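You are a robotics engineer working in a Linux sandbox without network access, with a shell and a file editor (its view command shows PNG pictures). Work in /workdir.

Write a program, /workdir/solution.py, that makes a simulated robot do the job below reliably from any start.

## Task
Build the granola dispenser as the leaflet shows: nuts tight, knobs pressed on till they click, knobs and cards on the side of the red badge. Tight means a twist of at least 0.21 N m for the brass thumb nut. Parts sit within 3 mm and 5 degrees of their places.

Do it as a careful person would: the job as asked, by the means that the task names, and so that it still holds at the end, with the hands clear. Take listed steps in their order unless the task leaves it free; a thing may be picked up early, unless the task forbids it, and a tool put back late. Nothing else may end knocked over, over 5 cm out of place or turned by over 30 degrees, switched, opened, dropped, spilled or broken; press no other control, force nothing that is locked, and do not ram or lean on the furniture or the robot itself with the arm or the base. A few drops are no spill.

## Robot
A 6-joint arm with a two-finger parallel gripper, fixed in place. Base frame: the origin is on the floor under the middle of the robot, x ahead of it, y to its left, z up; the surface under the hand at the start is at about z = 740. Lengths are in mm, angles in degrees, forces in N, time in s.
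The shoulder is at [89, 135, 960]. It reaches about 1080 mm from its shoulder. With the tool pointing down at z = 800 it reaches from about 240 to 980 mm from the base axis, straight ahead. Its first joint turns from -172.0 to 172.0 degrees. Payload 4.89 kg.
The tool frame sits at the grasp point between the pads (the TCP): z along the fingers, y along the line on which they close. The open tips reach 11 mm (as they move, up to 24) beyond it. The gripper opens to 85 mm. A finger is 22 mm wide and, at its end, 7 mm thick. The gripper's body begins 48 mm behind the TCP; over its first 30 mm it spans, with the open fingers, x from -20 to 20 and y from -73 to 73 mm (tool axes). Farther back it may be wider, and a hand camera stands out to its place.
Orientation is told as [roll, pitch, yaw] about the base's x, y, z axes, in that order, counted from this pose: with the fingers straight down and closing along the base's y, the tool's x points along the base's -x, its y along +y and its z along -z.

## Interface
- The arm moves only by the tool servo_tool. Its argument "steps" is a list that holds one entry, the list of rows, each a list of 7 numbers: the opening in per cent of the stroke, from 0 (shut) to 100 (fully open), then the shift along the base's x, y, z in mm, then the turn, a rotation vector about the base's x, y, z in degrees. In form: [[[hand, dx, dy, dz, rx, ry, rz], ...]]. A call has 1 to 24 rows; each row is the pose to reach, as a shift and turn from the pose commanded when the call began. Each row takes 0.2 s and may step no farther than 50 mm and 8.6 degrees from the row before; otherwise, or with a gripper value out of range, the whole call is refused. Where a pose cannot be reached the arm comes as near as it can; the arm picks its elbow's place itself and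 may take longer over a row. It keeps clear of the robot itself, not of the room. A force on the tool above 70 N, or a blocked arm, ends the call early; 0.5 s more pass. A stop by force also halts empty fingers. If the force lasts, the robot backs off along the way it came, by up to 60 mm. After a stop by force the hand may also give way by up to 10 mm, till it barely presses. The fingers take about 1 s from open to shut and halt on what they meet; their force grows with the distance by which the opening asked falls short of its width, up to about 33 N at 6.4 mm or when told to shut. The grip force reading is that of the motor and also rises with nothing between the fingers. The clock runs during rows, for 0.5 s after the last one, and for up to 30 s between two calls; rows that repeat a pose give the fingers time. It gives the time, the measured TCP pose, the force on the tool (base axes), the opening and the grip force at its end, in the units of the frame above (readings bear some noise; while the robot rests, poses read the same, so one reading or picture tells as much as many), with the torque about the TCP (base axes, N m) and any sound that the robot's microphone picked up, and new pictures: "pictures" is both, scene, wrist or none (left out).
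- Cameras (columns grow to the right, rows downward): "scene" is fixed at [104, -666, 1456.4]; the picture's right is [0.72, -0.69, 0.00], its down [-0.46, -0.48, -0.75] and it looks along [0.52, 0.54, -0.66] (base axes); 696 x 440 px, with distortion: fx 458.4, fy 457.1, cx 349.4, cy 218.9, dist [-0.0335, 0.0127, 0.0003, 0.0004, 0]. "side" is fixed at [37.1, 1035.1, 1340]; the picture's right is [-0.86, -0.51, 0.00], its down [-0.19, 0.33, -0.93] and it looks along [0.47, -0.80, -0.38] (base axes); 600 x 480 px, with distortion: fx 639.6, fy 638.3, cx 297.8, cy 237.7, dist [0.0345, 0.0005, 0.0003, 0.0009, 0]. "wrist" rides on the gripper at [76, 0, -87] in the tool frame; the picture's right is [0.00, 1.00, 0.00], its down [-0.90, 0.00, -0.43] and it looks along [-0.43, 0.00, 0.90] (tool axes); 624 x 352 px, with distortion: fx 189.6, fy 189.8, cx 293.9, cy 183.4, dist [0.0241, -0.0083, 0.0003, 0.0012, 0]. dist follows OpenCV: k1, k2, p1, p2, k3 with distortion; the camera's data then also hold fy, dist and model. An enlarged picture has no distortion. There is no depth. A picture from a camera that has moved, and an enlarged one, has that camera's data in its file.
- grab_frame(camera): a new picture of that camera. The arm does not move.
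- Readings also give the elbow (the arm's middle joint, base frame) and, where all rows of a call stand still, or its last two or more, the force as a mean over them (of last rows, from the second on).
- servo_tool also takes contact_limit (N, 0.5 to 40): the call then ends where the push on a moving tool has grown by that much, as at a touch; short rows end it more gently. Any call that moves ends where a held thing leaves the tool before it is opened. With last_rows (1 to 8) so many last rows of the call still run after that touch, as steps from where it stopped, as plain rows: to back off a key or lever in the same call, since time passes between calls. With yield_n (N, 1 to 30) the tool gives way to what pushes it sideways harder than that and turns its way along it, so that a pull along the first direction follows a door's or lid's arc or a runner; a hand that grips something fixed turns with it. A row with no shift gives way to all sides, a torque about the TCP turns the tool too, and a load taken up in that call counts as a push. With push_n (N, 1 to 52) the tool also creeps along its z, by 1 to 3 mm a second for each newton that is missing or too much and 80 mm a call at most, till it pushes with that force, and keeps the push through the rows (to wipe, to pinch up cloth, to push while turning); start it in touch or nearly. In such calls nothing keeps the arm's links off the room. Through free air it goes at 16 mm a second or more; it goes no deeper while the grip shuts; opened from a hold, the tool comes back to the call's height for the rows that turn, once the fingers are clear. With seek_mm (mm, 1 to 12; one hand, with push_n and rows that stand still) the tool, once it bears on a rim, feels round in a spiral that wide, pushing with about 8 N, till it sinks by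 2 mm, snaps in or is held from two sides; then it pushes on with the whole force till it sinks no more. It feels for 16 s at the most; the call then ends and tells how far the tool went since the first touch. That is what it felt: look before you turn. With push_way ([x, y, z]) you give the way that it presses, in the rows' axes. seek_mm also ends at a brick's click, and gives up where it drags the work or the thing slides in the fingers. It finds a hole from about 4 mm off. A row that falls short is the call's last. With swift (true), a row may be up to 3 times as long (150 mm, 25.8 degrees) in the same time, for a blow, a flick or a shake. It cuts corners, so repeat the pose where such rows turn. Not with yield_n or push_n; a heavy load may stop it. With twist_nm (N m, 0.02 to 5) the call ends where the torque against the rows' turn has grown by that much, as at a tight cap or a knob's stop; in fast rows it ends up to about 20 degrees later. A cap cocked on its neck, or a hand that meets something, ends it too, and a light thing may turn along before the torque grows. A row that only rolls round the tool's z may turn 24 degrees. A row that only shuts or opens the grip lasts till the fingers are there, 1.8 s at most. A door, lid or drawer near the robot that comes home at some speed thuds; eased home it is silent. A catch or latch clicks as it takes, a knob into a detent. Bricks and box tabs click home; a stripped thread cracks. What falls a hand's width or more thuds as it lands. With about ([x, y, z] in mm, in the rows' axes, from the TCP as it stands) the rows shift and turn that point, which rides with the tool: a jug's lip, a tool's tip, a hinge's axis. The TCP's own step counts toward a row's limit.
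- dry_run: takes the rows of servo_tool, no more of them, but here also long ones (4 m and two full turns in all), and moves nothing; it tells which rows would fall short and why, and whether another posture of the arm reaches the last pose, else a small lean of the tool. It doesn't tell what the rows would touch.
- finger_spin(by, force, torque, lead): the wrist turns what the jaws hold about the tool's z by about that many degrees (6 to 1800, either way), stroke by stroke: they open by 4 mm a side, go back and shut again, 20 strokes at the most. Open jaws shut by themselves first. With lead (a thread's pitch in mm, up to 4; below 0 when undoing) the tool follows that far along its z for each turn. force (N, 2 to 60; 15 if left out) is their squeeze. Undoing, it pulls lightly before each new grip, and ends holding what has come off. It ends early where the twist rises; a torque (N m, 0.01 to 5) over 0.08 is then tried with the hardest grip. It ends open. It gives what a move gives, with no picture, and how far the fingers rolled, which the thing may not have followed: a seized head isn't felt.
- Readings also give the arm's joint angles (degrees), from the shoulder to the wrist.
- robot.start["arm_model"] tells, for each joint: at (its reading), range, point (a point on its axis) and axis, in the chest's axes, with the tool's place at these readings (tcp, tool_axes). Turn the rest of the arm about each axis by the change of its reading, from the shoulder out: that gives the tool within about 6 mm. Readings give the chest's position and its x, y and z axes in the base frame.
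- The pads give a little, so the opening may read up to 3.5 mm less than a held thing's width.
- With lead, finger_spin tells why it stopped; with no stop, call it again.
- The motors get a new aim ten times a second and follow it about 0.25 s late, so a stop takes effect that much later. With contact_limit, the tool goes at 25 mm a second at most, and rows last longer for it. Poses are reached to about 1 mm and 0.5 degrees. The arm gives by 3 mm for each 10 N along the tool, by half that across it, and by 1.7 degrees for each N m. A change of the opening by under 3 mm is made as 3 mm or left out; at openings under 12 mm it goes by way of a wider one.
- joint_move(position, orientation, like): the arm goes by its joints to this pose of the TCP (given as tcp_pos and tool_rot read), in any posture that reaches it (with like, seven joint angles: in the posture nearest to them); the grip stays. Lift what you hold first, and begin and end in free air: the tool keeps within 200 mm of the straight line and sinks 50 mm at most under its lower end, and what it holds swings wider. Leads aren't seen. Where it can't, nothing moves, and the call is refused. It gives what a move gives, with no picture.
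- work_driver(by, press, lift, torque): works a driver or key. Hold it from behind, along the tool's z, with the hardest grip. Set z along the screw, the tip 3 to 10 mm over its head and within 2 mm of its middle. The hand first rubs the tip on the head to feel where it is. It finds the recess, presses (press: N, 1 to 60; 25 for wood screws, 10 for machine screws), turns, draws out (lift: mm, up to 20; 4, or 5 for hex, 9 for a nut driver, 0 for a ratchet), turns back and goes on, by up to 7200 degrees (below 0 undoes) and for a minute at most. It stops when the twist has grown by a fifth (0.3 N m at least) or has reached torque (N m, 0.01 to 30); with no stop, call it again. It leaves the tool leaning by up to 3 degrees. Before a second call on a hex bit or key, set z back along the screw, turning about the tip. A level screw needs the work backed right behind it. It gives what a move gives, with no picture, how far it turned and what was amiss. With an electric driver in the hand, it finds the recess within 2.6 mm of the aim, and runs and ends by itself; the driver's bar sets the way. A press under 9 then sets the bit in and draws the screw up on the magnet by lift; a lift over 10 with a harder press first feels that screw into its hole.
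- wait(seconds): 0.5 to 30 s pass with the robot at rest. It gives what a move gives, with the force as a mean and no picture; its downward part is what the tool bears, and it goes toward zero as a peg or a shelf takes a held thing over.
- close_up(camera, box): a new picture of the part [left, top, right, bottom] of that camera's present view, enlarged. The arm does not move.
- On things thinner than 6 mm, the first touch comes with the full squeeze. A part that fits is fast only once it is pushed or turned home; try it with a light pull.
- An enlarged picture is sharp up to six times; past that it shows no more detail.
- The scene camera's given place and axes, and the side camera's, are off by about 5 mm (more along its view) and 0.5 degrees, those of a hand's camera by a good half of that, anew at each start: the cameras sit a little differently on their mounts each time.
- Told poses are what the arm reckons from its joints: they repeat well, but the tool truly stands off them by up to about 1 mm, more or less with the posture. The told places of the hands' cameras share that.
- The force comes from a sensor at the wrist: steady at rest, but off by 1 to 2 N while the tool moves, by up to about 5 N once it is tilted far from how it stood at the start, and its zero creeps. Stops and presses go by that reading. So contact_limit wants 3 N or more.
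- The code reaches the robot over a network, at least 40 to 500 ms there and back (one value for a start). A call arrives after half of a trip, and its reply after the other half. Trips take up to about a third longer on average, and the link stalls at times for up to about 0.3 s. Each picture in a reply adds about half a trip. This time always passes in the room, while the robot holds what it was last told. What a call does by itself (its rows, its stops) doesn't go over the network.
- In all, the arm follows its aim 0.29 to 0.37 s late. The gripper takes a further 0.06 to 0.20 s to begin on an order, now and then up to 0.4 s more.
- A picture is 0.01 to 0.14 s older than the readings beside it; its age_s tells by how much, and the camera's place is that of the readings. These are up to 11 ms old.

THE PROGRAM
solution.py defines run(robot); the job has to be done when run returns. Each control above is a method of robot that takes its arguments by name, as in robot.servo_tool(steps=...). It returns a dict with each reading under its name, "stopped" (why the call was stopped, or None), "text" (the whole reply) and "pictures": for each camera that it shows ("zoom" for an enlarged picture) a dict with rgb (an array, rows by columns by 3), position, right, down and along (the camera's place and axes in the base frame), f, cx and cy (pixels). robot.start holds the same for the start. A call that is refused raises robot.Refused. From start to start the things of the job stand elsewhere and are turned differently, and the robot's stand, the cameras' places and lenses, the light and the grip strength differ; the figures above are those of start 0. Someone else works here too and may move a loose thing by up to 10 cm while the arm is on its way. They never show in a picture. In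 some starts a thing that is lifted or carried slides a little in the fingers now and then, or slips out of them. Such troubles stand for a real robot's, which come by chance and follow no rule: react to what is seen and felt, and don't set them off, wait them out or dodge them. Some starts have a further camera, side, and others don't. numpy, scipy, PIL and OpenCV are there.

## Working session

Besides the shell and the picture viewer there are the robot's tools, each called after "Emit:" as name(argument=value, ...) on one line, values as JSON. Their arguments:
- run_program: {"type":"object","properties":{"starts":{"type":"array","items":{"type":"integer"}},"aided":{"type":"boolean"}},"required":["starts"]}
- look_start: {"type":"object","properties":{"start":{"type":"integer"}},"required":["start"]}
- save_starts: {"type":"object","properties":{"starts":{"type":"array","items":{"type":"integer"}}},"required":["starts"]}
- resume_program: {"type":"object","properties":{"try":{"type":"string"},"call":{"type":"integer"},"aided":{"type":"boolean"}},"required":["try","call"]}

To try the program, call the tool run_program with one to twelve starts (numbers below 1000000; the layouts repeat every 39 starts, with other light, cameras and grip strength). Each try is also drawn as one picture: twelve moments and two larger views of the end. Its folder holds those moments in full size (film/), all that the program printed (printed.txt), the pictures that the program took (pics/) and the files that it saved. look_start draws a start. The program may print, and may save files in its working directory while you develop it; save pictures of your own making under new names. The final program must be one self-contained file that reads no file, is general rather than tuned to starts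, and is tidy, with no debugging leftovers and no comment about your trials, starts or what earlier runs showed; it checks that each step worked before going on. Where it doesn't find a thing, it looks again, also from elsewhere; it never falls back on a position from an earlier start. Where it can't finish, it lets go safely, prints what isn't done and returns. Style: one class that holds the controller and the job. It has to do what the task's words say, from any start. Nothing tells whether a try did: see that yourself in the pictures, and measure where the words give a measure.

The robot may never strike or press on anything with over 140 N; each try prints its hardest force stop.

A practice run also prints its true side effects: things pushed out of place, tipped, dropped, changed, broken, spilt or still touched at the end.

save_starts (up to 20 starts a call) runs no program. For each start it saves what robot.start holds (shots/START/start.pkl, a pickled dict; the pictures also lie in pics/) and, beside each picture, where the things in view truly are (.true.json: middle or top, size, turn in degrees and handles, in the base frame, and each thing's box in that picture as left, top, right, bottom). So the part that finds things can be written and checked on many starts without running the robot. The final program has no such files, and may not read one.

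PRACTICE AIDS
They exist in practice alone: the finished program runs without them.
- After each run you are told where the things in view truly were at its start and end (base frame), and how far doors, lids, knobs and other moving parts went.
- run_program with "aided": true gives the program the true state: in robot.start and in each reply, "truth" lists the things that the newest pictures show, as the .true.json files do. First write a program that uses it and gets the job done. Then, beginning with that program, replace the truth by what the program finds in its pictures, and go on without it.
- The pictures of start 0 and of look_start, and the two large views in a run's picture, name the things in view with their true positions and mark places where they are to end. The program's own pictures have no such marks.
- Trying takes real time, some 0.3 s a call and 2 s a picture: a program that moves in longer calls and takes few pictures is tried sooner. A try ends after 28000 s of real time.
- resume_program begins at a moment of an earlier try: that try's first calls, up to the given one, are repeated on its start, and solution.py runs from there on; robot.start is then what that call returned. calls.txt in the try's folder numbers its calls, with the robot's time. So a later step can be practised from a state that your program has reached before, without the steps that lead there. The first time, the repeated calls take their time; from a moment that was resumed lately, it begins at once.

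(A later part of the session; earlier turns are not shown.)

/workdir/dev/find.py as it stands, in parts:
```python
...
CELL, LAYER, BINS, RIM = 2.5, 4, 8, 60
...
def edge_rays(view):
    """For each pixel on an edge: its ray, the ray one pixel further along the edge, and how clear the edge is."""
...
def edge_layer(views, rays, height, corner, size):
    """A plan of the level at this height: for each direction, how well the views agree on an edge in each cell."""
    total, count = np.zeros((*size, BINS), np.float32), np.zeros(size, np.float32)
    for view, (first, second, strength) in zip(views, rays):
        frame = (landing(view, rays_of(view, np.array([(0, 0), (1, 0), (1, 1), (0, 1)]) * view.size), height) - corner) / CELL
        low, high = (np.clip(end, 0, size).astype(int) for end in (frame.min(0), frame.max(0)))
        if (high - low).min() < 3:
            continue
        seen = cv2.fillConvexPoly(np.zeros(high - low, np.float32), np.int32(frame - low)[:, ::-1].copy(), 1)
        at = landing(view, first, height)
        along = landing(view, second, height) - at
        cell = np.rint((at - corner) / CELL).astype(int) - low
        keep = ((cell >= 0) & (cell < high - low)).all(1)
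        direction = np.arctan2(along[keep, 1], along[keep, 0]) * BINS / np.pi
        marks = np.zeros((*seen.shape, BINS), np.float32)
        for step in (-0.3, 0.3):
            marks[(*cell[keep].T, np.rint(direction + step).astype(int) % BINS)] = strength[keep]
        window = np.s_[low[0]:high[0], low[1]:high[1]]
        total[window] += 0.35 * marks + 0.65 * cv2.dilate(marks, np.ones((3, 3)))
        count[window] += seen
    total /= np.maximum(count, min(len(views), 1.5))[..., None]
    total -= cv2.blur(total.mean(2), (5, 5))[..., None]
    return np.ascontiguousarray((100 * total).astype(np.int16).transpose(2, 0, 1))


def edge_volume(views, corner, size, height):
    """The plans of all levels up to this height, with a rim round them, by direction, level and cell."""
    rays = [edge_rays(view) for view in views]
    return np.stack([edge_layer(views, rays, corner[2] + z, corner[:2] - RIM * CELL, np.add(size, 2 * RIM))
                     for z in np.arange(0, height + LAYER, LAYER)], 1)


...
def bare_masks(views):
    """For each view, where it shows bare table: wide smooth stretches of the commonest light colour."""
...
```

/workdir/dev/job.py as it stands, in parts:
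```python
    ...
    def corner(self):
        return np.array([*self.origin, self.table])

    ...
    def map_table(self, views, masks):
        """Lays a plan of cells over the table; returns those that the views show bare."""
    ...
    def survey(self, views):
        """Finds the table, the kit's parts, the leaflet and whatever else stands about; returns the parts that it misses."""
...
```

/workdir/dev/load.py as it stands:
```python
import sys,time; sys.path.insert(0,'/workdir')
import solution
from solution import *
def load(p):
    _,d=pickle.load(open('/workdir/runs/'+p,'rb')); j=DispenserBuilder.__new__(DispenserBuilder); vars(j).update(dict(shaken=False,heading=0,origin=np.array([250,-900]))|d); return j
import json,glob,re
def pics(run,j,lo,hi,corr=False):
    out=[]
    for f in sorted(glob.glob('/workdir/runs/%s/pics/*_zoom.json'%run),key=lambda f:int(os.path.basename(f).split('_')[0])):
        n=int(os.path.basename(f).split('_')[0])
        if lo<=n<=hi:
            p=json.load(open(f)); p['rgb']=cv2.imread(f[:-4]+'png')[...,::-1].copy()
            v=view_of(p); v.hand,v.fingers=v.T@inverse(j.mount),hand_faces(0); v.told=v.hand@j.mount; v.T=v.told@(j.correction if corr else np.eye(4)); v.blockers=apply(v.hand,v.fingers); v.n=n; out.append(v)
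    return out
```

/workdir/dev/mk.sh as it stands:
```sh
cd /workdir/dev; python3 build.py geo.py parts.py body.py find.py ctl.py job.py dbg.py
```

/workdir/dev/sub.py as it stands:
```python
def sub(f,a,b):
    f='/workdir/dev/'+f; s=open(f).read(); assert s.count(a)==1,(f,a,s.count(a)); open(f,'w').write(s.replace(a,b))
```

Emit:
run_program(starts=[210,211,212,213,214,215,216,217,218,219,220])

```text
start 210: the program ran to its end; ended at 1596 s after 633 calls; force stops 0; side effects: none; picture: runs/052_start210/film.png
truly, at the start (base frame, mm): crumb catcher middle [667.0, -94.0, 748.0], turned -86.0 degrees; wooden bridge middle [759.0, -47.0, 745.0], turned -89.0 degrees; dispenser chute middle [806.0, 140.0, 758.0], turned -89.0 degrees; wheel housing middle [796.0, 248.0, 770.0], turned -63.0 degrees; hopper seal middle [732.0, 345.0, 747.0], turned -64.0 degrees; clear hopper middle [915.0, 167.0, 792.0], turned -74.0 degrees; hopper lid middle [899.0, 296.0, 754.0], turned -88.0 degrees; paddle wheel middle [678.0, 182.0, 759.0], turned -59.0 degrees; orange granola card middle [665.0, -409.0, 771.0], turned -73.0 degrees; dispenser chute middle [810.0, -294.0, 758.0], turned 31.0 degrees; wheel housing middle [904.0, -300.0, 770.0], turned -66.0 degrees; hopper seal middle [795.0, -411.0, 747.0], turned -93.0 degrees; clear hopper middle [1034.0, -233.0, 792.0], turned 77.0 degrees; hopper lid middle [968.0, -464.0, 754.0], turned 153.0 degrees; paddle wheel middle [678.0, -249.0, 759.0], turned -93.0 degrees; teal muesli card middle [707.0, -396.0, 771.0], turned -73.0 degrees
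truly, at the end (base frame, mm): crumb catcher middle [896.0, -50.0, 759.0], turned -90.0 degrees; wooden bridge middle [896.0, -50.0, 843.0], turned -90.0 degrees; dispenser chute middle [896.0, 3.0, 844.0], turned -180.0 degrees; wheel housing middle [897.0, 2.0, 885.0], turned -90.0 degrees; hopper seal middle [896.0, 3.0, 917.0], turned -90.0 degrees; clear hopper middle [893.0, 2.0, 964.0], turned -90.0 degrees; hopper lid middle [897.0, 3.0, 1023.0], turned -90.0 degrees; paddle wheel middle [886.0, 3.0, 888.0], turned -90.0 degrees; orange granola card middle [848.0, 3.0, 1014.0], turned -91.0 degrees; dispenser chute middle [897.0, -102.0, 844.0], turned -90.0 degrees; wheel housing middle [897.0, -102.0, 885.0], turned -90.0 degrees; hopper seal middle [898.0, -102.0, 917.0], turned 0.0 degrees; clear hopper middle [894.0, -102.0, 964.0], turned -90.0 degrees; hopper lid middle [898.0, -102.0, 1023.0], turned -180.0 degrees; paddle wheel middle [887.0, -102.0, 888.0], turned -90.0 degrees; teal muesli card middle [850.0, -103.0, 1014.0], turned -90.0 degrees
The dispenser is built.

start 211: the program ran to its end; ended at 1610 s after 595 calls; force stops 0; side effects: none; picture: runs/052_start211/film.png
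truly, at the start (base frame, mm): crumb catcher middle [661.0, -71.0, 748.0], turned -86.0 degrees; wooden bridge middle [778.0, -31.0, 745.0], turned -91.0 degrees; dispenser chute middle [807.0, 157.0, 758.0], turned 168.0 degrees; wheel housing middle [696.0, 226.0, 770.0], turned -37.0 degrees; hopper seal middle [790.0, 350.0, 747.0], turned -97.0 degrees; clear hopper middle [956.0, 158.0, 792.0], turned -82.0 degrees; hopper lid middle [929.0, 310.0, 754.0], turned -7.0 degrees; paddle wheel middle [679.0, 123.0, 759.0], turned -91.0 degrees; orange granola card middle [663.0, -458.0, 771.0], turned -91.0 degrees; dispenser chute middle [772.0, -236.0, 758.0], turned -80.0 degrees; wheel housing middle [810.0, -424.0, 770.0], turned 169.0 degrees; hopper seal middle [876.0, -580.0, 747.0], turned -173.0 degrees; clear hopper middle [903.0, -297.0, 792.0], turned -178.0 degrees; hopper lid middle [1031.0, -414.0, 754.0], turned 145.0 degrees; paddle wheel middle [677.0, -268.0, 759.0], turned -90.0 degrees; teal muesli card middle [707.0, -459.0, 771.0], turned -91.0 degrees
truly, at the end (base frame, mm): crumb catcher middle [896.0, -50.0, 759.0], turned -90.0 degrees; wooden bridge middle [896.0, -50.0, 843.0], turned -90.0 degrees; dispenser chute middle [897.0, 2.0, 844.0], turned 90.0 degrees; wheel housing middle [897.0, 1.0, 885.0], turned -90.0 degrees; hopper seal middle [897.0, 1.0, 917.0], turned -90.0 degrees; clear hopper middle [893.0, 1.0, 964.0], turned -90.0 degrees; hopper lid middle [897.0, 1.0, 1023.0], turned 0.0 degrees; paddle wheel middle [886.0, 2.0, 888.0], turned -90.0 degrees; orange granola card middle [848.0, 1.0, 1014.0], turned -90.0 degrees; dispenser chute middle [896.0, -102.0, 844.0], turned -180.0 degrees; wheel housing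 middle [897.0, -101.0, 885.0], turned 90.0 degrees; hopper seal middle [896.0, -102.0, 917.0], turned -90.0 degrees; clear hopper middle [892.0, -102.0, 964.0], turned -90.0 degrees; hopper lid middle [896.0, -102.0, 1023.0], turned 180.0 degrees; paddle wheel middle [886.0, -101.0, 888.0], turned -90.0 degrees; teal muesli card middle [847.0, -103.0, 1014.0], turned -90.0 degrees
The dispenser is built.

start 212: the program ran to its end; ended at 1727 s after 695 calls; force stops 0; side effects: none; picture: runs/052_start212/film.png
truly, at the start (base frame, mm): crumb catcher middle [839.0, -73.0, 748.0], turned 95.0 degrees; wooden bridge middle [730.0, -109.0, 745.0], turned 89.0 degrees; dispenser chute middle [570.0, -427.0, 758.0], turned -78.0 degrees; wheel housing middle [723.0, -366.0, 770.0], turned -94.0 degrees; hopper seal middle [478.0, -535.0, 747.0], turned -94.0 degrees; clear hopper middle [547.0, -311.0, 792.0], turned 70.0 degrees; hopper lid middle [701.0, -464.0, 754.0], turned -172.0 degrees; paddle wheel middle [832.0, -292.0, 759.0], turned 76.0 degrees; orange granola card middle [838.0, 302.0, 771.0], turned 76.0 degrees; dispenser chute middle [711.0, 89.0, 758.0], turned 84.0 degrees; wheel housing middle [651.0, 212.0, 770.0], turned -41.0 degrees; hopper seal middle [712.0, 388.0, 747.0], turned -74.0 degrees; clear hopper middle [527.0, 114.0, 792.0], turned 96.0 degrees; hopper lid middle [458.0, 258.0, 754.0], turned -78.0 degrees; paddle wheel middle [811.0, 104.0, 759.0], turned 91.0 degrees; teal muesli card middle [795.0, 313.0, 771.0], turned 76.0 degrees
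truly, at the end (base frame, mm): crumb catcher middle [606.0, -100.0, 759.0], turned 90.0 degrees; wooden bridge middle [606.0, -101.0, 843.0], turned 90.0 degrees; dispenser chute middle [605.0, -154.0, 844.0], turned -90.0 degrees; wheel housing middle [604.0, -153.0, 885.0], turned -90.0 degrees; hopper seal middle [604.0, -48.0, 917.0], turned 180.0 degrees; clear hopper middle [608.0, -153.0, 964.0], turned 89.0 degrees; hopper lid middle [604.0, -153.0, 1023.0], turned 179.0 degrees; paddle wheel middle [615.0, -153.0, 888.0], turned 90.0 degrees; orange granola card middle [654.0, -154.0, 1014.0], turned 89.0 degrees; dispenser chute middle [605.0, -49.0, 844.0], turned 0.0 degrees; wheel housing middle [604.0, -48.0, 885.0], turned -90.0 degrees; hopper seal middle [604.0, -153.0, 917.0], turned -90.0 degrees; clear hopper middle [608.0, -48.0, 964.0], turned 90.0 degrees; hopper lid middle [605.0, -48.0, 1023.0], turned -90.0 degrees; paddle wheel middle [615.0, -48.0, 888.0], turned 90.0 degrees; teal muesli card middle [652.0, -47.0, 1014.0], turned 90.0 degrees
The dispenser is built.

start 213: the program ran to its end; ended at 1497 s after 611 calls; force stops 0; side effects: none; picture: runs/052_start213/film.png
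truly, at the start (base frame, mm): crumb catcher middle [558.0, -44.0, 748.0], turned -96.0 degrees; wooden bridge middle [675.0, -22.0, 745.0], turned -88.0 degrees; dispenser chute middle [789.0, 426.0, 758.0], turned -169.0 degrees; wheel housing middle [687.0, 307.0, 770.0], turned -101.0 degrees; hopper seal middle [603.0, 443.0, 747.0], turned 48.0 degrees; clear hopper middle [800.0, 211.0, 792.0], turned -96.0 degrees; hopper lid middle [809.0, 330.0, 754.0], turned -91.0 degrees; paddle wheel middle [672.0, 175.0, 759.0], turned -90.0 degrees; orange granola card middle [565.0, -429.0, 771.0], turned -93.0 degrees; dispenser chute middle [708.0, -200.0, 758.0], turned -90.0 degrees; wheel housing middle [674.0, -275.0, 770.0], turned -1.0 degrees; hopper seal middle [681.0, -505.0, 747.0], turned -80.0 degrees; clear hopper middle [824.0, -262.0, 792.0], turned 148.0 degrees; hopper lid middle [803.0, -412.0, 754.0], turned 17.0 degrees; paddle wheel middle [615.0, -197.0, 759.0], turned -83.0 degrees; teal muesli card middle [609.0, -431.0, 771.0], turned -93.0 degrees
truly, at the end (base frame, mm): crumb catcher middle [795.0, 0.0, 759.0], turned -90.0 degrees; wooden bridge middle [795.0, -1.0, 843.0], turned -90.0 degrees; dispenser chute middle [793.0, 52.0, 844.0], turned 0.0 degrees; wheel housing middle [794.0, 51.0, 885.0], turned -90.0 degrees; hopper seal middle [794.0, 51.0, 917.0], turned 0.0 degrees; clear hopper middle [790.0, 52.0, 964.0], turned -90.0 degrees; hopper lid middle [793.0, 52.0, 1023.0], turned -90.0 degrees; paddle wheel middle [785.0, 51.0, 888.0], turned -90.0 degrees; orange granola card middle [745.0, 53.0, 1014.0], turned -90.0 degrees; dispenser chute middle [796.0, -52.0, 844.0], turned -90.0 degrees; wheel housing middle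 [796.0, -53.0, 885.0], turned 90.0 degrees; hopper seal middle [796.0, -52.0, 917.0], turned -91.0 degrees; clear hopper middle [792.0, -52.0, 964.0], turned -91.0 degrees; hopper lid middle [796.0, -52.0, 1023.0], turned 0.0 degrees; paddle wheel middle [785.0, -52.0, 888.0], turned -90.0 degrees; teal muesli card middle [748.0, -52.0, 1014.0], turned -91.0 degrees
The dispenser is built.

start 214: the program ran to its end; ended at 2043 s after 715 calls; force stops 0; side effects: none; picture: runs/052_start214/film.png
truly, at the start (base frame, mm): crumb catcher middle [898.0, -101.0, 748.0], turned 93.0 degrees; wooden bridge middle [769.0, -148.0, 745.0], turned 90.0 degrees; dispenser chute middle [761.0, -441.0, 758.0], turned -158.0 degrees; wheel housing middle [784.0, -589.0, 770.0], turned 166.0 degrees; hopper seal middle [634.0, -595.0, 747.0], turned -16.0 degrees; clear hopper middle [626.0, -382.0, 792.0], turned 92.0 degrees; hopper lid middle [628.0, -493.0, 754.0], turned 89.0 degrees; paddle wheel middle [876.0, -286.0, 759.0], turned 112.0 degrees; orange granola card middle [905.0, 270.0, 771.0], turned 85.0 degrees; dispenser chute middle [691.0, 36.0, 758.0], turned 96.0 degrees; wheel housing middle [822.0, 114.0, 770.0], turned 104.0 degrees; hopper seal middle [654.0, 307.0, 747.0], turned -40.0 degrees; clear hopper middle [518.0, 81.0, 792.0], turned -81.0 degrees; hopper lid middle [678.0, 169.0, 754.0], turned -105.0 degrees; paddle wheel middle [851.0, 40.0, 759.0], turned 90.0 degrees; teal muesli card middle [861.0, 274.0, 771.0], turned 85.0 degrees
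truly, at the end (base frame, mm): crumb catcher middle [655.0, -150.0, 759.0], turned 91.0 degrees; wooden bridge middle [656.0, -151.0, 843.0], turned 90.0 degrees; dispenser chute middle [655.0, -203.0, 844.0], turned 180.0 degrees; wheel housing middle [654.0, -203.0, 885.0], turned 90.0 degrees; hopper seal middle [654.0, -203.0, 917.0], turned 90.0 degrees; clear hopper middle [658.0, -203.0, 964.0], turned 90.0 degrees; hopper lid middle [654.0, -202.0, 1023.0], turned 90.0 degrees; paddle wheel middle [664.0, -204.0, 888.0], turned 90.0 degrees; orange granola card middle [702.0, -202.0, 1014.0], turned 89.0 degrees; dispenser chute middle [655.0, -99.0, 844.0], turned -90.0 degrees; wheel housing middle [654.0, -99.0, 885.0], turned 90.0 degrees; hopper seal middle [654.0, -98.0, 917.0], turned -90.0 degrees; clear hopper middle [657.0, -98.0, 964.0], turned 90.0 degrees; hopper lid middle [654.0, -98.0, 1023.0], turned -90.0 degrees; paddle wheel middle [664.0, -99.0, 888.0], turned 89.0 degrees; teal muesli card middle [702.0, -99.0, 1014.0], turned 89.0 degrees
While fitting the wheel: the wheel is not seen in its place.
While fitting the knob: no clear way for the arm.
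The dispenser is built.

start 215: the program did not end by itself; ended at 72 s after 46 calls; force stops 0; side effects: none; picture: runs/052_start215/film.png
truly, at the start (base frame, mm): crumb catcher middle [449.0, -190.0, 748.0], turned -138.0 degrees; wooden bridge middle [527.0, -267.0, 745.0], turned 40.0 degrees; dispenser chute middle [768.0, -2.0, 758.0], turned -38.0 degrees; wheel housing middle [851.0, -95.0, 770.0], turned -127.0 degrees; hopper seal middle [909.0, -43.0, 747.0], turned -135.0 degrees; clear hopper middle [796.0, -225.0, 792.0], turned -151.0 degrees; hopper lid middle [947.0, -138.0, 754.0], turned 139.0 degrees; paddle wheel middle [686.0, -147.0, 759.0], turned -147.0 degrees; orange granola card middle [200.0, -462.0, 771.0], turned -135.0 degrees; dispenser chute middle [256.0, -584.0, 758.0], turned 95.0 degrees; wheel housing middle [409.0, -511.0, 770.0], turned 86.0 degrees; hopper seal middle [162.0, -627.0, 747.0], turned -67.0 degrees; clear hopper middle [700.0, -627.0, 792.0], turned -46.0 degrees; hopper lid middle [378.0, -650.0, 754.0], turned 179.0 degrees; paddle wheel middle [325.0, -344.0, 759.0], turned -141.0 degrees; teal muesli card middle [231.0, -493.0, 771.0], turned -135.0 degrees
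truly, at the end (base frame, mm): crumb catcher middle [449.0, -190.0, 748.0], turned -138.0 degrees; wooden bridge middle [527.0, -267.0, 745.0], turned 40.0 degrees; dispenser chute middle [768.0, -2.0, 758.0], turned -38.0 degrees; wheel housing middle [851.0, -95.0, 770.0], turned -127.0 degrees; hopper seal middle [909.0, -43.0, 747.0], turned -135.0 degrees; clear hopper middle [796.0, -225.0, 792.0], turned -151.0 degrees; hopper lid middle [947.0, -138.0, 754.0], turned 139.0 degrees; paddle wheel middle [686.0, -147.0, 759.0], turned -147.0 degrees; orange granola card middle [200.0, -462.0, 771.0], turned -135.0 degrees; dispenser chute middle [256.0, -584.0, 758.0], turned 95.0 degrees; wheel housing middle [409.0, -511.0, 770.0], turned 86.0 degrees; hopper seal middle [162.0, -627.0, 747.0], turned -67.0 degrees; clear hopper middle [700.0, -627.0, 792.0], turned -46.0 degrees; hopper lid middle [378.0, -650.0, 754.0], turned 179.0 degrees; paddle wheel middle [325.0, -344.0, 759.0], turned -141.0 degrees; teal muesli card middle [231.0, -493.0, 771.0], turned -135.0 degrees

start 216: the program ran to its end; ended at 1688 s after 631 calls; force stops 0; side effects: none; picture: runs/052_start216/film.png
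truly, at the start (base frame, mm): crumb catcher middle [454.0, -260.0, 748.0], turned 30.0 degrees; wooden bridge middle [545.0, -334.0, 745.0], turned -138.0 degrees; dispenser chute middle [738.0, -200.0, 758.0], turned -140.0 degrees; wheel housing middle [798.0, -118.0, 770.0], turned -19.0 degrees; hopper seal middle [911.0, -69.0, 747.0], turned 81.0 degrees; clear hopper middle [806.0, -293.0, 792.0], turned -118.0 degrees; hopper lid middle [903.0, -210.0, 754.0], turned -140.0 degrees; paddle wheel middle [636.0, -161.0, 759.0], turned -134.0 degrees; orange granola card middle [175.0, -569.0, 771.0], turned -141.0 degrees; dispenser chute middle [331.0, -556.0, 758.0], turned 81.0 degrees; wheel housing middle [258.0, -731.0, 770.0], turned 82.0 degrees; hopper seal middle [478.0, -583.0, 747.0], turned -101.0 degrees; clear hopper middle [641.0, -637.0, 792.0], turned -41.0 degrees; hopper lid middle [395.0, -803.0, 754.0], turned -122.0 degrees; paddle wheel middle [373.0, -441.0, 759.0], turned -115.0 degrees; teal muesli card middle [203.0, -603.0, 771.0], turned -141.0 degrees
truly, at the end (base frame, mm): crumb catcher middle [632.0, -422.0, 759.0], turned -135.0 degrees; wooden bridge middle [634.0, -421.0, 843.0], turned 45.0 degrees; dispenser chute middle [671.0, -385.0, 844.0], turned -45.0 degrees; wheel housing middle [671.0, -384.0, 885.0], turned 45.0 degrees; hopper seal middle [671.0, -383.0, 917.0], turned 45.0 degrees; clear hopper middle [668.0, -380.0, 964.0], turned -135.0 degrees; hopper lid middle [671.0, -383.0, 1023.0], turned -135.0 degrees; paddle wheel middle [664.0, -377.0, 888.0], turned -135.0 degrees; orange granola card middle [637.0, -348.0, 1014.0], turned -136.0 degrees; dispenser chute middle [597.0, -459.0, 844.0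], turned 45.0 degrees; wheel housing middle [597.0, -460.0, 885.0], turned 45.0 degrees; hopper seal middle [597.0, -459.0, 917.0], turned -45.0 degrees; clear hopper middle [595.0, -456.0, 964.0], turned -135.0 degrees; hopper lid middle [598.0, -459.0, 1023.0], turned -135.0 degrees; paddle wheel middle [590.0, -452.0, 888.0], turned -135.0 degrees; teal muesli card middle [565.0, -424.0, 1014.0], turned -136.0 degrees
The dispenser is built.

start 217: the program ran to its end; ended at 1711 s after 626 calls; force stops 0; side effects: none; picture: runs/052_start217/film.png
truly, at the start (base frame, mm): crumb catcher middle [580.0, -94.0, 748.0], turned -91.0 degrees; wooden bridge middle [675.0, -78.0, 745.0], turned -94.0 degrees; dispenser chute middle [567.0, 303.0, 758.0], turned -54.0 degrees; wheel housing middle [652.0, 211.0, 770.0], turned -76.0 degrees; hopper seal middle [678.0, 313.0, 747.0], turned -106.0 degrees; clear hopper middle [820.0, 108.0, 792.0], turned -101.0 degrees; hopper lid middle [855.0, 248.0, 754.0], turned 33.0 degrees; paddle wheel middle [565.0, 64.0, 759.0], turned -84.0 degrees; orange granola card middle [583.0, -369.0, 771.0], turned -113.0 degrees; dispenser chute middle [762.0, -281.0, 758.0], turned -94.0 degrees; wheel housing middle [767.0, -402.0, 770.0], turned -166.0 degrees; hopper seal middle [848.0, -569.0, 747.0], turned 163.0 degrees; clear hopper middle [992.0, -275.0, 792.0], turned -135.0 degrees; hopper lid middle [886.0, -428.0, 754.0], turned 61.0 degrees; paddle wheel middle [593.0, -276.0, 759.0], turned -84.0 degrees; teal muesli card middle [624.0, -386.0, 771.0], turned -113.0 degrees
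truly, at the end (base frame, mm): crumb catcher middle [795.0, -100.0, 759.0], turned -90.0 degrees; wooden bridge middle [796.0, -100.0, 843.0], turned -90.0 degrees; dispenser chute middle [796.0, -48.0, 844.0], turned 180.0 degrees; wheel housing middle [797.0, -48.0, 885.0], turned -90.0 degrees; hopper seal middle [796.0, -48.0, 917.0], turned 180.0 degrees; clear hopper middle [792.0, -48.0, 964.0], turned -90.0 degrees; hopper lid middle [796.0, -48.0, 1023.0], turned 1.0 degrees; paddle wheel middle [785.0, -47.0, 888.0], turned -90.0 degrees; orange granola card middle [748.0, -48.0, 1014.0], turned -89.0 degrees; dispenser chute middle [796.0, -152.0, 844.0], turned -90.0 degrees; wheel housing middle [795.0, -152.0, 885.0], turned -90.0 degrees; hopper seal middle [794.0, -152.0, 917.0], turned 180.0 degrees; clear hopper middle [791.0, -152.0, 964.0], turned -90.0 degrees; hopper lid middle [794.0, -152.0, 1023.0], turned 90.0 degrees; paddle wheel middle [786.0, -152.0, 888.0], turned -90.0 degrees; teal muesli card middle [746.0, -152.0, 1014.0], turned -90.0 degrees
While fitting the nut: the nut could not be picked up.
The dispenser is built.

start 218: the program ran to its end; ended at 1890 s after 681 calls; force stops 0; side effects: none; picture: runs/052_start218/film.png
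truly, at the start (base frame, mm): crumb catcher middle [708.0, -23.0, 748.0], turned -88.0 degrees; wooden bridge middle [810.0, -15.0, 745.0], turned -93.0 degrees; dispenser chute middle [947.0, 447.0, 758.0], turned -65.0 degrees; wheel housing middle [869.0, 191.0, 770.0], turned -60.0 degrees; hopper seal middle [773.0, 384.0, 747.0], turned 100.0 degrees; clear hopper middle [997.0, 209.0, 792.0], turned 21.0 degrees; hopper lid middle [1015.0, 344.0, 754.0], turned -88.0 degrees; paddle wheel middle [729.0, 191.0, 759.0], turned -94.0 degrees; orange granola card middle [727.0, -334.0, 771.0], turned -84.0 degrees; dispenser chute middle [1075.0, -295.0, 758.0], turned -94.0 degrees; wheel housing middle [681.0, -460.0, 770.0], turned 91.0 degrees; hopper seal middle [860.0, -444.0, 747.0], turned 29.0 degrees; clear hopper middle [893.0, -235.0, 792.0], turned -110.0 degrees; hopper lid middle [1039.0, -414.0, 754.0], turned 122.0 degrees; paddle wheel middle [733.0, -232.0, 759.0], turned -81.0 degrees; teal muesli card middle [771.0, -330.0, 771.0], turned -84.0 degrees
truly, at the end (base frame, mm): crumb catcher middle [945.0, 0.0, 759.0], turned -90.0 degrees; wooden bridge middle [945.0, -1.0, 843.0], turned -90.0 degrees; dispenser chute middle [946.0, 51.0, 844.0], turned 0.0 degrees; wheel housing middle [946.0, 51.0, 885.0], turned -89.0 degrees; hopper seal middle [946.0, 51.0, 917.0], turned 90.0 degrees; clear hopper middle [942.0, -53.0, 964.0], turned -90.0 degrees; hopper lid middle [946.0, 52.0, 1023.0], turned -90.0 degrees; paddle wheel middle [935.0, 52.0, 888.0], turned -89.0 degrees; orange granola card middle [896.0, 50.0, 1014.0], turned -90.0 degrees; dispenser chute middle [946.0, -53.0, 844.0], turned -90.0 degrees; wheel housing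 middle [947.0, -53.0, 885.0], turned 90.0 degrees; hopper seal middle [946.0, -53.0, 917.0], turned 90.0 degrees; clear hopper middle [942.0, 51.0, 964.0], turned -90.0 degrees; hopper lid middle [946.0, -54.0, 1023.0], turned 180.0 degrees; paddle wheel middle [936.0, -52.0, 888.0], turned -90.0 degrees; teal muesli card middle [897.0, -54.0, 1014.0], turned -90.0 degrees
The dispenser is built.

start 219: the program ran to its end; ended at 1939 s after 661 calls; force stops 0; side effects: none; picture: runs/052_start219/film.png
truly, at the start (base frame, mm): crumb catcher middle [520.0, -84.0, 748.0], turned -94.0 degrees; wooden bridge middle [622.0, -44.0, 745.0], turned -87.0 degrees; dispenser chute middle [538.0, 212.0, 758.0], turned -46.0 degrees; wheel housing middle [663.0, 226.0, 770.0], turned -16.0 degrees; hopper seal middle [632.0, 331.0, 747.0], turned -66.0 degrees; clear hopper middle [832.0, 167.0, 792.0], turned -87.0 degrees; hopper lid middle [823.0, 321.0, 754.0], turned -22.0 degrees; paddle wheel middle [550.0, 128.0, 759.0], turned -93.0 degrees; orange granola card middle [571.0, -391.0, 771.0], turned -103.0 degrees; dispenser chute middle [629.0, -303.0, 758.0], turned 101.0 degrees; wheel housing middle [871.0, -174.0, 770.0], turned -56.0 degrees; hopper seal middle [588.0, -512.0, 747.0], turned -39.0 degrees; clear hopper middle [816.0, -277.0, 792.0], turned -92.0 degrees; hopper lid middle [978.0, -395.0, 754.0], turned -88.0 degrees; paddle wheel middle [524.0, -250.0, 759.0], turned -101.0 degrees; teal muesli card middle [614.0, -401.0, 771.0], turned -103.0 degrees
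truly, at the end (base frame, mm): crumb catcher middle [746.0, -49.0, 759.0], turned -90.0 degrees; wooden bridge middle [746.0, -50.0, 843.0], turned -90.0 degrees; dispenser chute middle [746.0, 1.0, 844.0], turned 180.0 degrees; wheel housing middle [746.0, 1.0, 885.0], turned -90.0 degrees; hopper seal middle [746.0, 1.0, 917.0], turned -90.0 degrees; clear hopper middle [742.0, 0.0, 964.0], turned -90.0 degrees; hopper lid middle [746.0, 0.0, 1023.0], turned -90.0 degrees; paddle wheel middle [736.0, 2.0, 888.0], turned -90.0 degrees; orange granola card middle [697.0, 0.0, 1014.0], turned -90.0 degrees; dispenser chute middle [746.0, -102.0, 844.0], turned 90.0 degrees; wheel housing middle [746.0, -102.0, 885.0], turned -91.0 degrees; hopper seal middle [746.0, -103.0, 917.0], turned -1.0 degrees; clear hopper middle [742.0, -103.0, 964.0], turned -91.0 degrees; hopper lid middle [746.0, -103.0, 1023.0], turned -91.0 degrees; paddle wheel middle [737.0, -103.0, 888.0], turned -91.0 degrees; teal muesli card middle [698.0, -102.0, 1014.0], turned -91.0 degrees
While fitting the housing: the housing slipped out of the fingers.
The dispenser is built.

start 220: the program ran to its end; ended at 1438 s after 592 calls; force stops 0; side effects: none; picture: runs/052_start220/film.png
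truly, at the start (base frame, mm): crumb catcher middle [514.0, -95.0, 748.0], turned -94.0 degrees; wooden bridge middle [625.0, -32.0, 745.0], turned -92.0 degrees; dispenser chute middle [651.0, 152.0, 758.0], turned -85.0 degrees; wheel housing middle [676.0, 238.0, 770.0], turned -107.0 degrees; hopper seal middle [624.0, 368.0, 747.0], turned -62.0 degrees; clear hopper middle [815.0, 192.0, 792.0], turned -73.0 degrees; hopper lid middle [797.0, 336.0, 754.0], turned -113.0 degrees; paddle wheel middle [529.0, 154.0, 759.0], turned -79.0 degrees; orange granola card middle [491.0, -402.0, 771.0], turned -99.0 degrees; dispenser chute middle [754.0, -235.0, 758.0], turned 89.0 degrees; wheel housing middle [632.0, -327.0, 770.0], turned 130.0 degrees; hopper seal middle [552.0, -558.0, 747.0], turned 36.0 degrees; clear hopper middle [885.0, -207.0, 792.0], turned -114.0 degrees; hopper lid middle [794.0, -374.0, 754.0], turned 55.0 degrees; paddle wheel middle [614.0, -209.0, 759.0], turned -79.0 degrees; teal muesli card middle [534.0, -409.0, 771.0], turned -99.0 degrees
truly, at the end (base frame, mm): crumb catcher middle [746.0, -50.0, 759.0], turned -89.0 degrees; wooden bridge middle [745.0, -50.0, 843.0], turned -90.0 degrees; dispenser chute middle [746.0, 3.0, 844.0], turned -89.0 degrees; wheel housing middle [746.0, 3.0, 885.0], turned -89.0 degrees; hopper seal middle [746.0, 4.0, 917.0], turned -89.0 degrees; clear hopper middle [742.0, 4.0, 964.0], turned -89.0 degrees; hopper lid middle [746.0, 4.0, 1023.0], turned -179.0 degrees; paddle wheel middle [735.0, 3.0, 888.0], turned -90.0 degrees; orange granola card middle [698.0, 4.0, 1014.0], turned -89.0 degrees; dispenser chute middle [747.0, -102.0, 844.0], turned 90.0 degrees; wheel housing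 middle [747.0, -102.0, 885.0], turned 90.0 degrees; hopper seal middle [747.0, -101.0, 917.0], turned 90.0 degrees; clear hopper middle [743.0, -101.0, 964.0], turned -90.0 degrees; hopper lid middle [746.0, -101.0, 1023.0], turned 90.0 degrees; paddle wheel middle [736.0, -102.0, 888.0], turned -91.0 degrees; teal muesli card middle [697.0, -101.0, 1014.0], turned -90.0 degrees
The dispenser is built.
```

```bash
cd /workdir/runs/052_start215 && ls; cat printed.txt | tail -5 | cut -c1-300; tail -2 log.txt | cut -c1-1500; tail -2 calls.txt | cut -c1-300; free -m; cd ../../dev; python3 an.py 052 900 | grep -v "built. | $" | cut -c1-600
```

```text
calls.txt
film
film.png
pics
printed.txt
solution.py
trace.txt
45 71.7 s servo_tool
46 71.8 s close_up
               total        used        free      shared  buff/cache   available
Mem:            3984         390        2910          13         942        3594
Swap:              0           0           0
052_start210 calls 632 The dispenser is built. | housing-1@227 hand 0.38#68; seal-1@395 hand 0.37#145; @455 take hopper 30>30 t0 c7; s280@486 hopper(743,185,791)t0 0.53/1.00/51.3; s30@495 hopper(742,185,791)t0 0.56/1.00/59.2#178; @495 take hopper 0>0 t0 c8
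052_start211 calls 594 The dispenser is built. | @409 take seal 45>45 t0 c26; @571 take lid 45>45 t0 c25; lid1@585 hand 0.35#213; lid1@585 hand 0.44#215
052_start212 calls 694 The dispenser is built. | bridge0 probes6; @152 take nut 30>30 t0 c44; @173 take nut 0>0 t0 c0; s280@457 seal(478,-532,748)t1 0.68/0.83/16.6; s30@465 seal(478,-532,748)t0 0.86/0.99/26.8#138; @465 take seal 45>45 t0 c70; @493 take seal 0>0 t0 c1; card1 probes6
052_start213 calls 610 The dispenser is built. | bridge0 probes4
052_start214 calls 714 The dispenser is built. | bridge0 probes6; @153 take nut 15>15 t0 c7; @173 take nut 0>0 t0 c1; housing-1@257 chute 0.48#88; wheel1@344 wheel 0.48#121; 
   wheel1@344 wheel is not seen in its place; s30@364 wheel(668,-99,887)t68 0.59/0.79/5.7#122; @373 take knob 45>45 t90 c30; 
   knob-1@384 lear way for the arm; s280@406 knob(545,228,757)t92 0.49/0.74/5.5; s30@414 knob(545,229,757)t91 0.65/0.99/10.8#138; @423 take knob 0>1 t90 c4; hopper-1@564 seal 0.49#195
tail: cannot open 'log.txt' for reading: No such file or directory
Traceback (most recent call last):
  File "/workdir/dev/an.py", line 4, in <module>
    out=[]; step=''; L=open(d+'/log.txt').read().split('\n'); shorts=0; c=0
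                       ~~~~^^^^^^^^^^^^^^
FileNotFoundError: [Errno 2] No such file or directory: '/workdir/runs/052_start215/log.txt'
```

```bash
cd /workdir/dev && sed -i "s|L=open(d+'/log.txt').read().split('\\\\n')|L=(open(d+'/log.txt').read() if glob.glob(d+'/log.txt') else '').split('\\\\n')|" an.py && python3 an.py 052 900 | grep -v "built. | $" | cut -c1-500 | tail -n +8; cat > t36.py <<'EOF'
from load import *
import resource
solution.log=lambda *a,**k:0
j=load('052_start216/ck_catcher0.pkl'); j.correction=np.eye(4); j.table=740.; j.things=[]
V=pics(sys.argv[1],j,0,120)[:23]
mem=lambda:resource.getrusage(resource.RUSAGE_SELF).ru_maxrss//1024
print(mem()); t=time.process_time()
m=bare_masks(V); print(mem()); j.map_table(V,m); print(mem(),j.top.shape)
print(j.survey(V),mem(),time.process_time()-t)
EOF
python3 t36.py 052_start215; dmesg 2>/dev/null | tail -3; cat /sys/fs/cgroup/memory.max /sys/fs/cgroup/memory.events 2>/dev/null | tr '\n' ' '
```

```text
052_start215 calls 0  | 
052_start216 calls 630 The dispenser is built. | bridge0 probes5; hopper1@485 seal 0.49#214; hopper1 probes3; card-1 probes4; card1 probes3
052_start217 calls 625 The dispenser is built. | nut1@146 nut 0.12#32; 
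   nut1@148 nut could not be picked up; s280@160 nut(622,125,749)t3 0.75/0.97/10.8; s30@168 nut(622,126,749)t3 0.76/0.87/13.4#33; lid-1@587 hand 0.32#216
052_start218 calls 680 The dispenser is built. | @182 take chute 45>45 t0 c68; @203 take chute 0>0 t0 c6; @473 take hopper 15>15 t0 c6; s280@503 hopper(811,278,793)t1 0.46/1.00/34.6; s30@511 hopper(815,274,792)t0 0.55/1.00/55.3#188; @511 take hopper 15>15 t0 c10; card-1@551 card 0.00#210; lid-1 probes9; @657 take lid 45>45 t0 c30
052_start219 calls 660 The dispenser is built. | @142 take nut 15>15 t0 c5; @161 take nut 0>0 t0 c0; 
   housing-1@248 housing slipped out of the fingers; s280@260 housing(660,222,769)t0 0.68/1.00/34.9; s30@268 housing(660,222,770)t0 0.79/0.99/45.9#78; lid-1@625 hand 0.44#226
052_start220 calls 591 The dispenser is built. | @313 take knob 30>60 t90 c35
159
244
273 (608, 574)
[] 742 21.409989264
```

```bash
cd /workdir/dev && cat > e.py <<'EOF'
from sub import sub
sub('find.py', "    return np.ascontiguousarray((100 * total).astype(np.int16).transpose(2, 0, 1))\n", "    return np.clip(100 * total, -127, 127).astype(np.int8).transpose(2, 0, 1)\n")
sub('find.py', """    rays = [edge_rays(view) for view in views]
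    return np.stack([edge_layer(views, rays, corner[2] + z, corner[:2] - RIM * CELL, np.add(size, 2 * RIM))
                     for z in np.arange(0, height + LAYER, LAYER)], 1)
""", """    rays, levels, size = [edge_rays(view) for view in views], np.arange(0, height + LAYER, LAYER), np.add(size, 2 * RIM)
    volume = np.empty((BINS, len(levels), *size), np.int8)
    for index, level in enumerate(levels):
        volume[:, index] = edge_layer(views, rays, corner[2] + level, corner[:2] - RIM * CELL, size)
    return volume
""")
EOF
python3 e.py && sh mk.sh && python3 t36.py 052_start215; awk '/checkpoint lid -1/{f=1} /checkpoint lid 1/{f=0} f' ../runs/052_start218/log.txt | cut -c1-150 | head -40
```

```text
159
244
272 (608, 574)
[] 484 22.06941874
 592 checkpoint lid -1
 598    measure hopper moved [-0.08 -2.56  0.  ] r[0.   0.   0.32] 0.49 #219
 598 TAKE lid [1014.59  343.85  740.47] r[0.   0.   2.58] lean 35 -> 35 to tilt 0 [946.37  51.62] cost 17.8  width 23.8 t 1720.7
 600    measure lid moved [0.18 0.21 0.  ] r[ 0.  0. -0.] 0.83 #220
 603    measure lid moved [0.3  0.19 0.  ] r[0.   0.   0.07] 0.76 #221
 606    grip 24.0 42.0 [ 0.   0.9 -0.6]
 607    measure lid moved [-0.1   0.72  0.  ] r[ 0.  -0.   0.1] 0.73 #222
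 607    grasp off plan [ 0.5  -0.28  0.19] r[0.08 0.08 0.16]
 607    in hand [-0.49 -0.12  0.33] r[ 0.   -0.02 -0.14] 0.77 #223
 612    in hand [ 0.   -0.13 -0.  ] r[ 0.   -0.   -0.04] 0.67 #224
 612    in hand [ 0.09 -0.12 -0.16] r[ 0.   -0.   -0.01] 0.68 #225
 612    in hand [ 0.09  0.   -0.18] r[ 0.    0.03 -0.  ] 0.68 #226
 612    in hand [-0.   -0.12  0.02] r[ 0.   -0.03 -0.  ] 0.68 #227
 612    in hand [ 0.1   0.   -0.17] r[-0.   -0.    0.09] 0.67 #228
 612    in hand [-0.01 -0.12  0.02] r[ 0.   -0.   -0.09] 0.68 #229
 615    in hand [-0.   -0.03  0.  ] r[-0.    0.   -0.02] 0.61 #230
 615    in hand [-0.17 -0.02  0.03] r[ 0.    0.09 -0.02] 0.62 #231
 615    in hand [-0.19 -0.    0.03] r[ 0.   0.1 -0. ] 0.62 #232
 615    in hand [ 0.   -0.02 -0.  ] r[ 0.   -0.01 -0.02] 0.62 #233
 615    in hand [-0.13 -0.    0.04] r[-0.    0.   -0.01] 0.62 #234
 615    in hand [-0.05 -0.02 -0.01] r[ 0.    0.09 -0.01] 0.62 #235
 617    stop touch [ 0.3  0.8 -1.5]
 617    short [-0.49  0.33  7.43] [-0.6  -0.09  0.6 ]
 620    stop touch [ 0.4  1.3 -0.8]
 620    short [0.8  0.15 4.73] [0.  0.1 0.8]
 623    stop touch [ 0.1  0.5 -0.8]
 623    short [0.02 1.1  4.93] [-0.71 -0.38  0.7 ]
 626    stop touch [ 0.9  0.9 -0.7]
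 626    short [-0.84  1.1   4.75] [ 0.69 -0.32  0.9 ]
 629    stop touch [ 0.6  0.2 -0.7]
 629    short [-1.1  -0.11  4.73] [ 0.29 -0.61  1.3 ]
 632    stop touch [ 0.5  1.2 -1. ]
 632    short [-0.64 -0.57  7.26] [ 0.4  -0.01  1.1 ]
 635    stop touch [ 0.6  1.5 -0.5]
 635    short [ 0.14 -1.15  7.52] [0.11 0.5  0.9 ]
 639    in hand [-0.   -0.43  0.  ] r[-0.   -0.   -2.48] 0.47 #236
 639    in hand [ 0.63 -0.3  -0.17] r[0.   1.82 0.  ] 0.7 #237
 642    in hand [-0.    0.22  0.  ] r[0.   0.   0.16] 0.61 #238
 642    in hand [-0.54  0.07  0.21] r[-0.    0.05 -0.1 ] 0.63 #239
 642    in hand [ 9.71 -0.    0.17] r[ 0.    0.17 -0.  ] 0.59 #240
```

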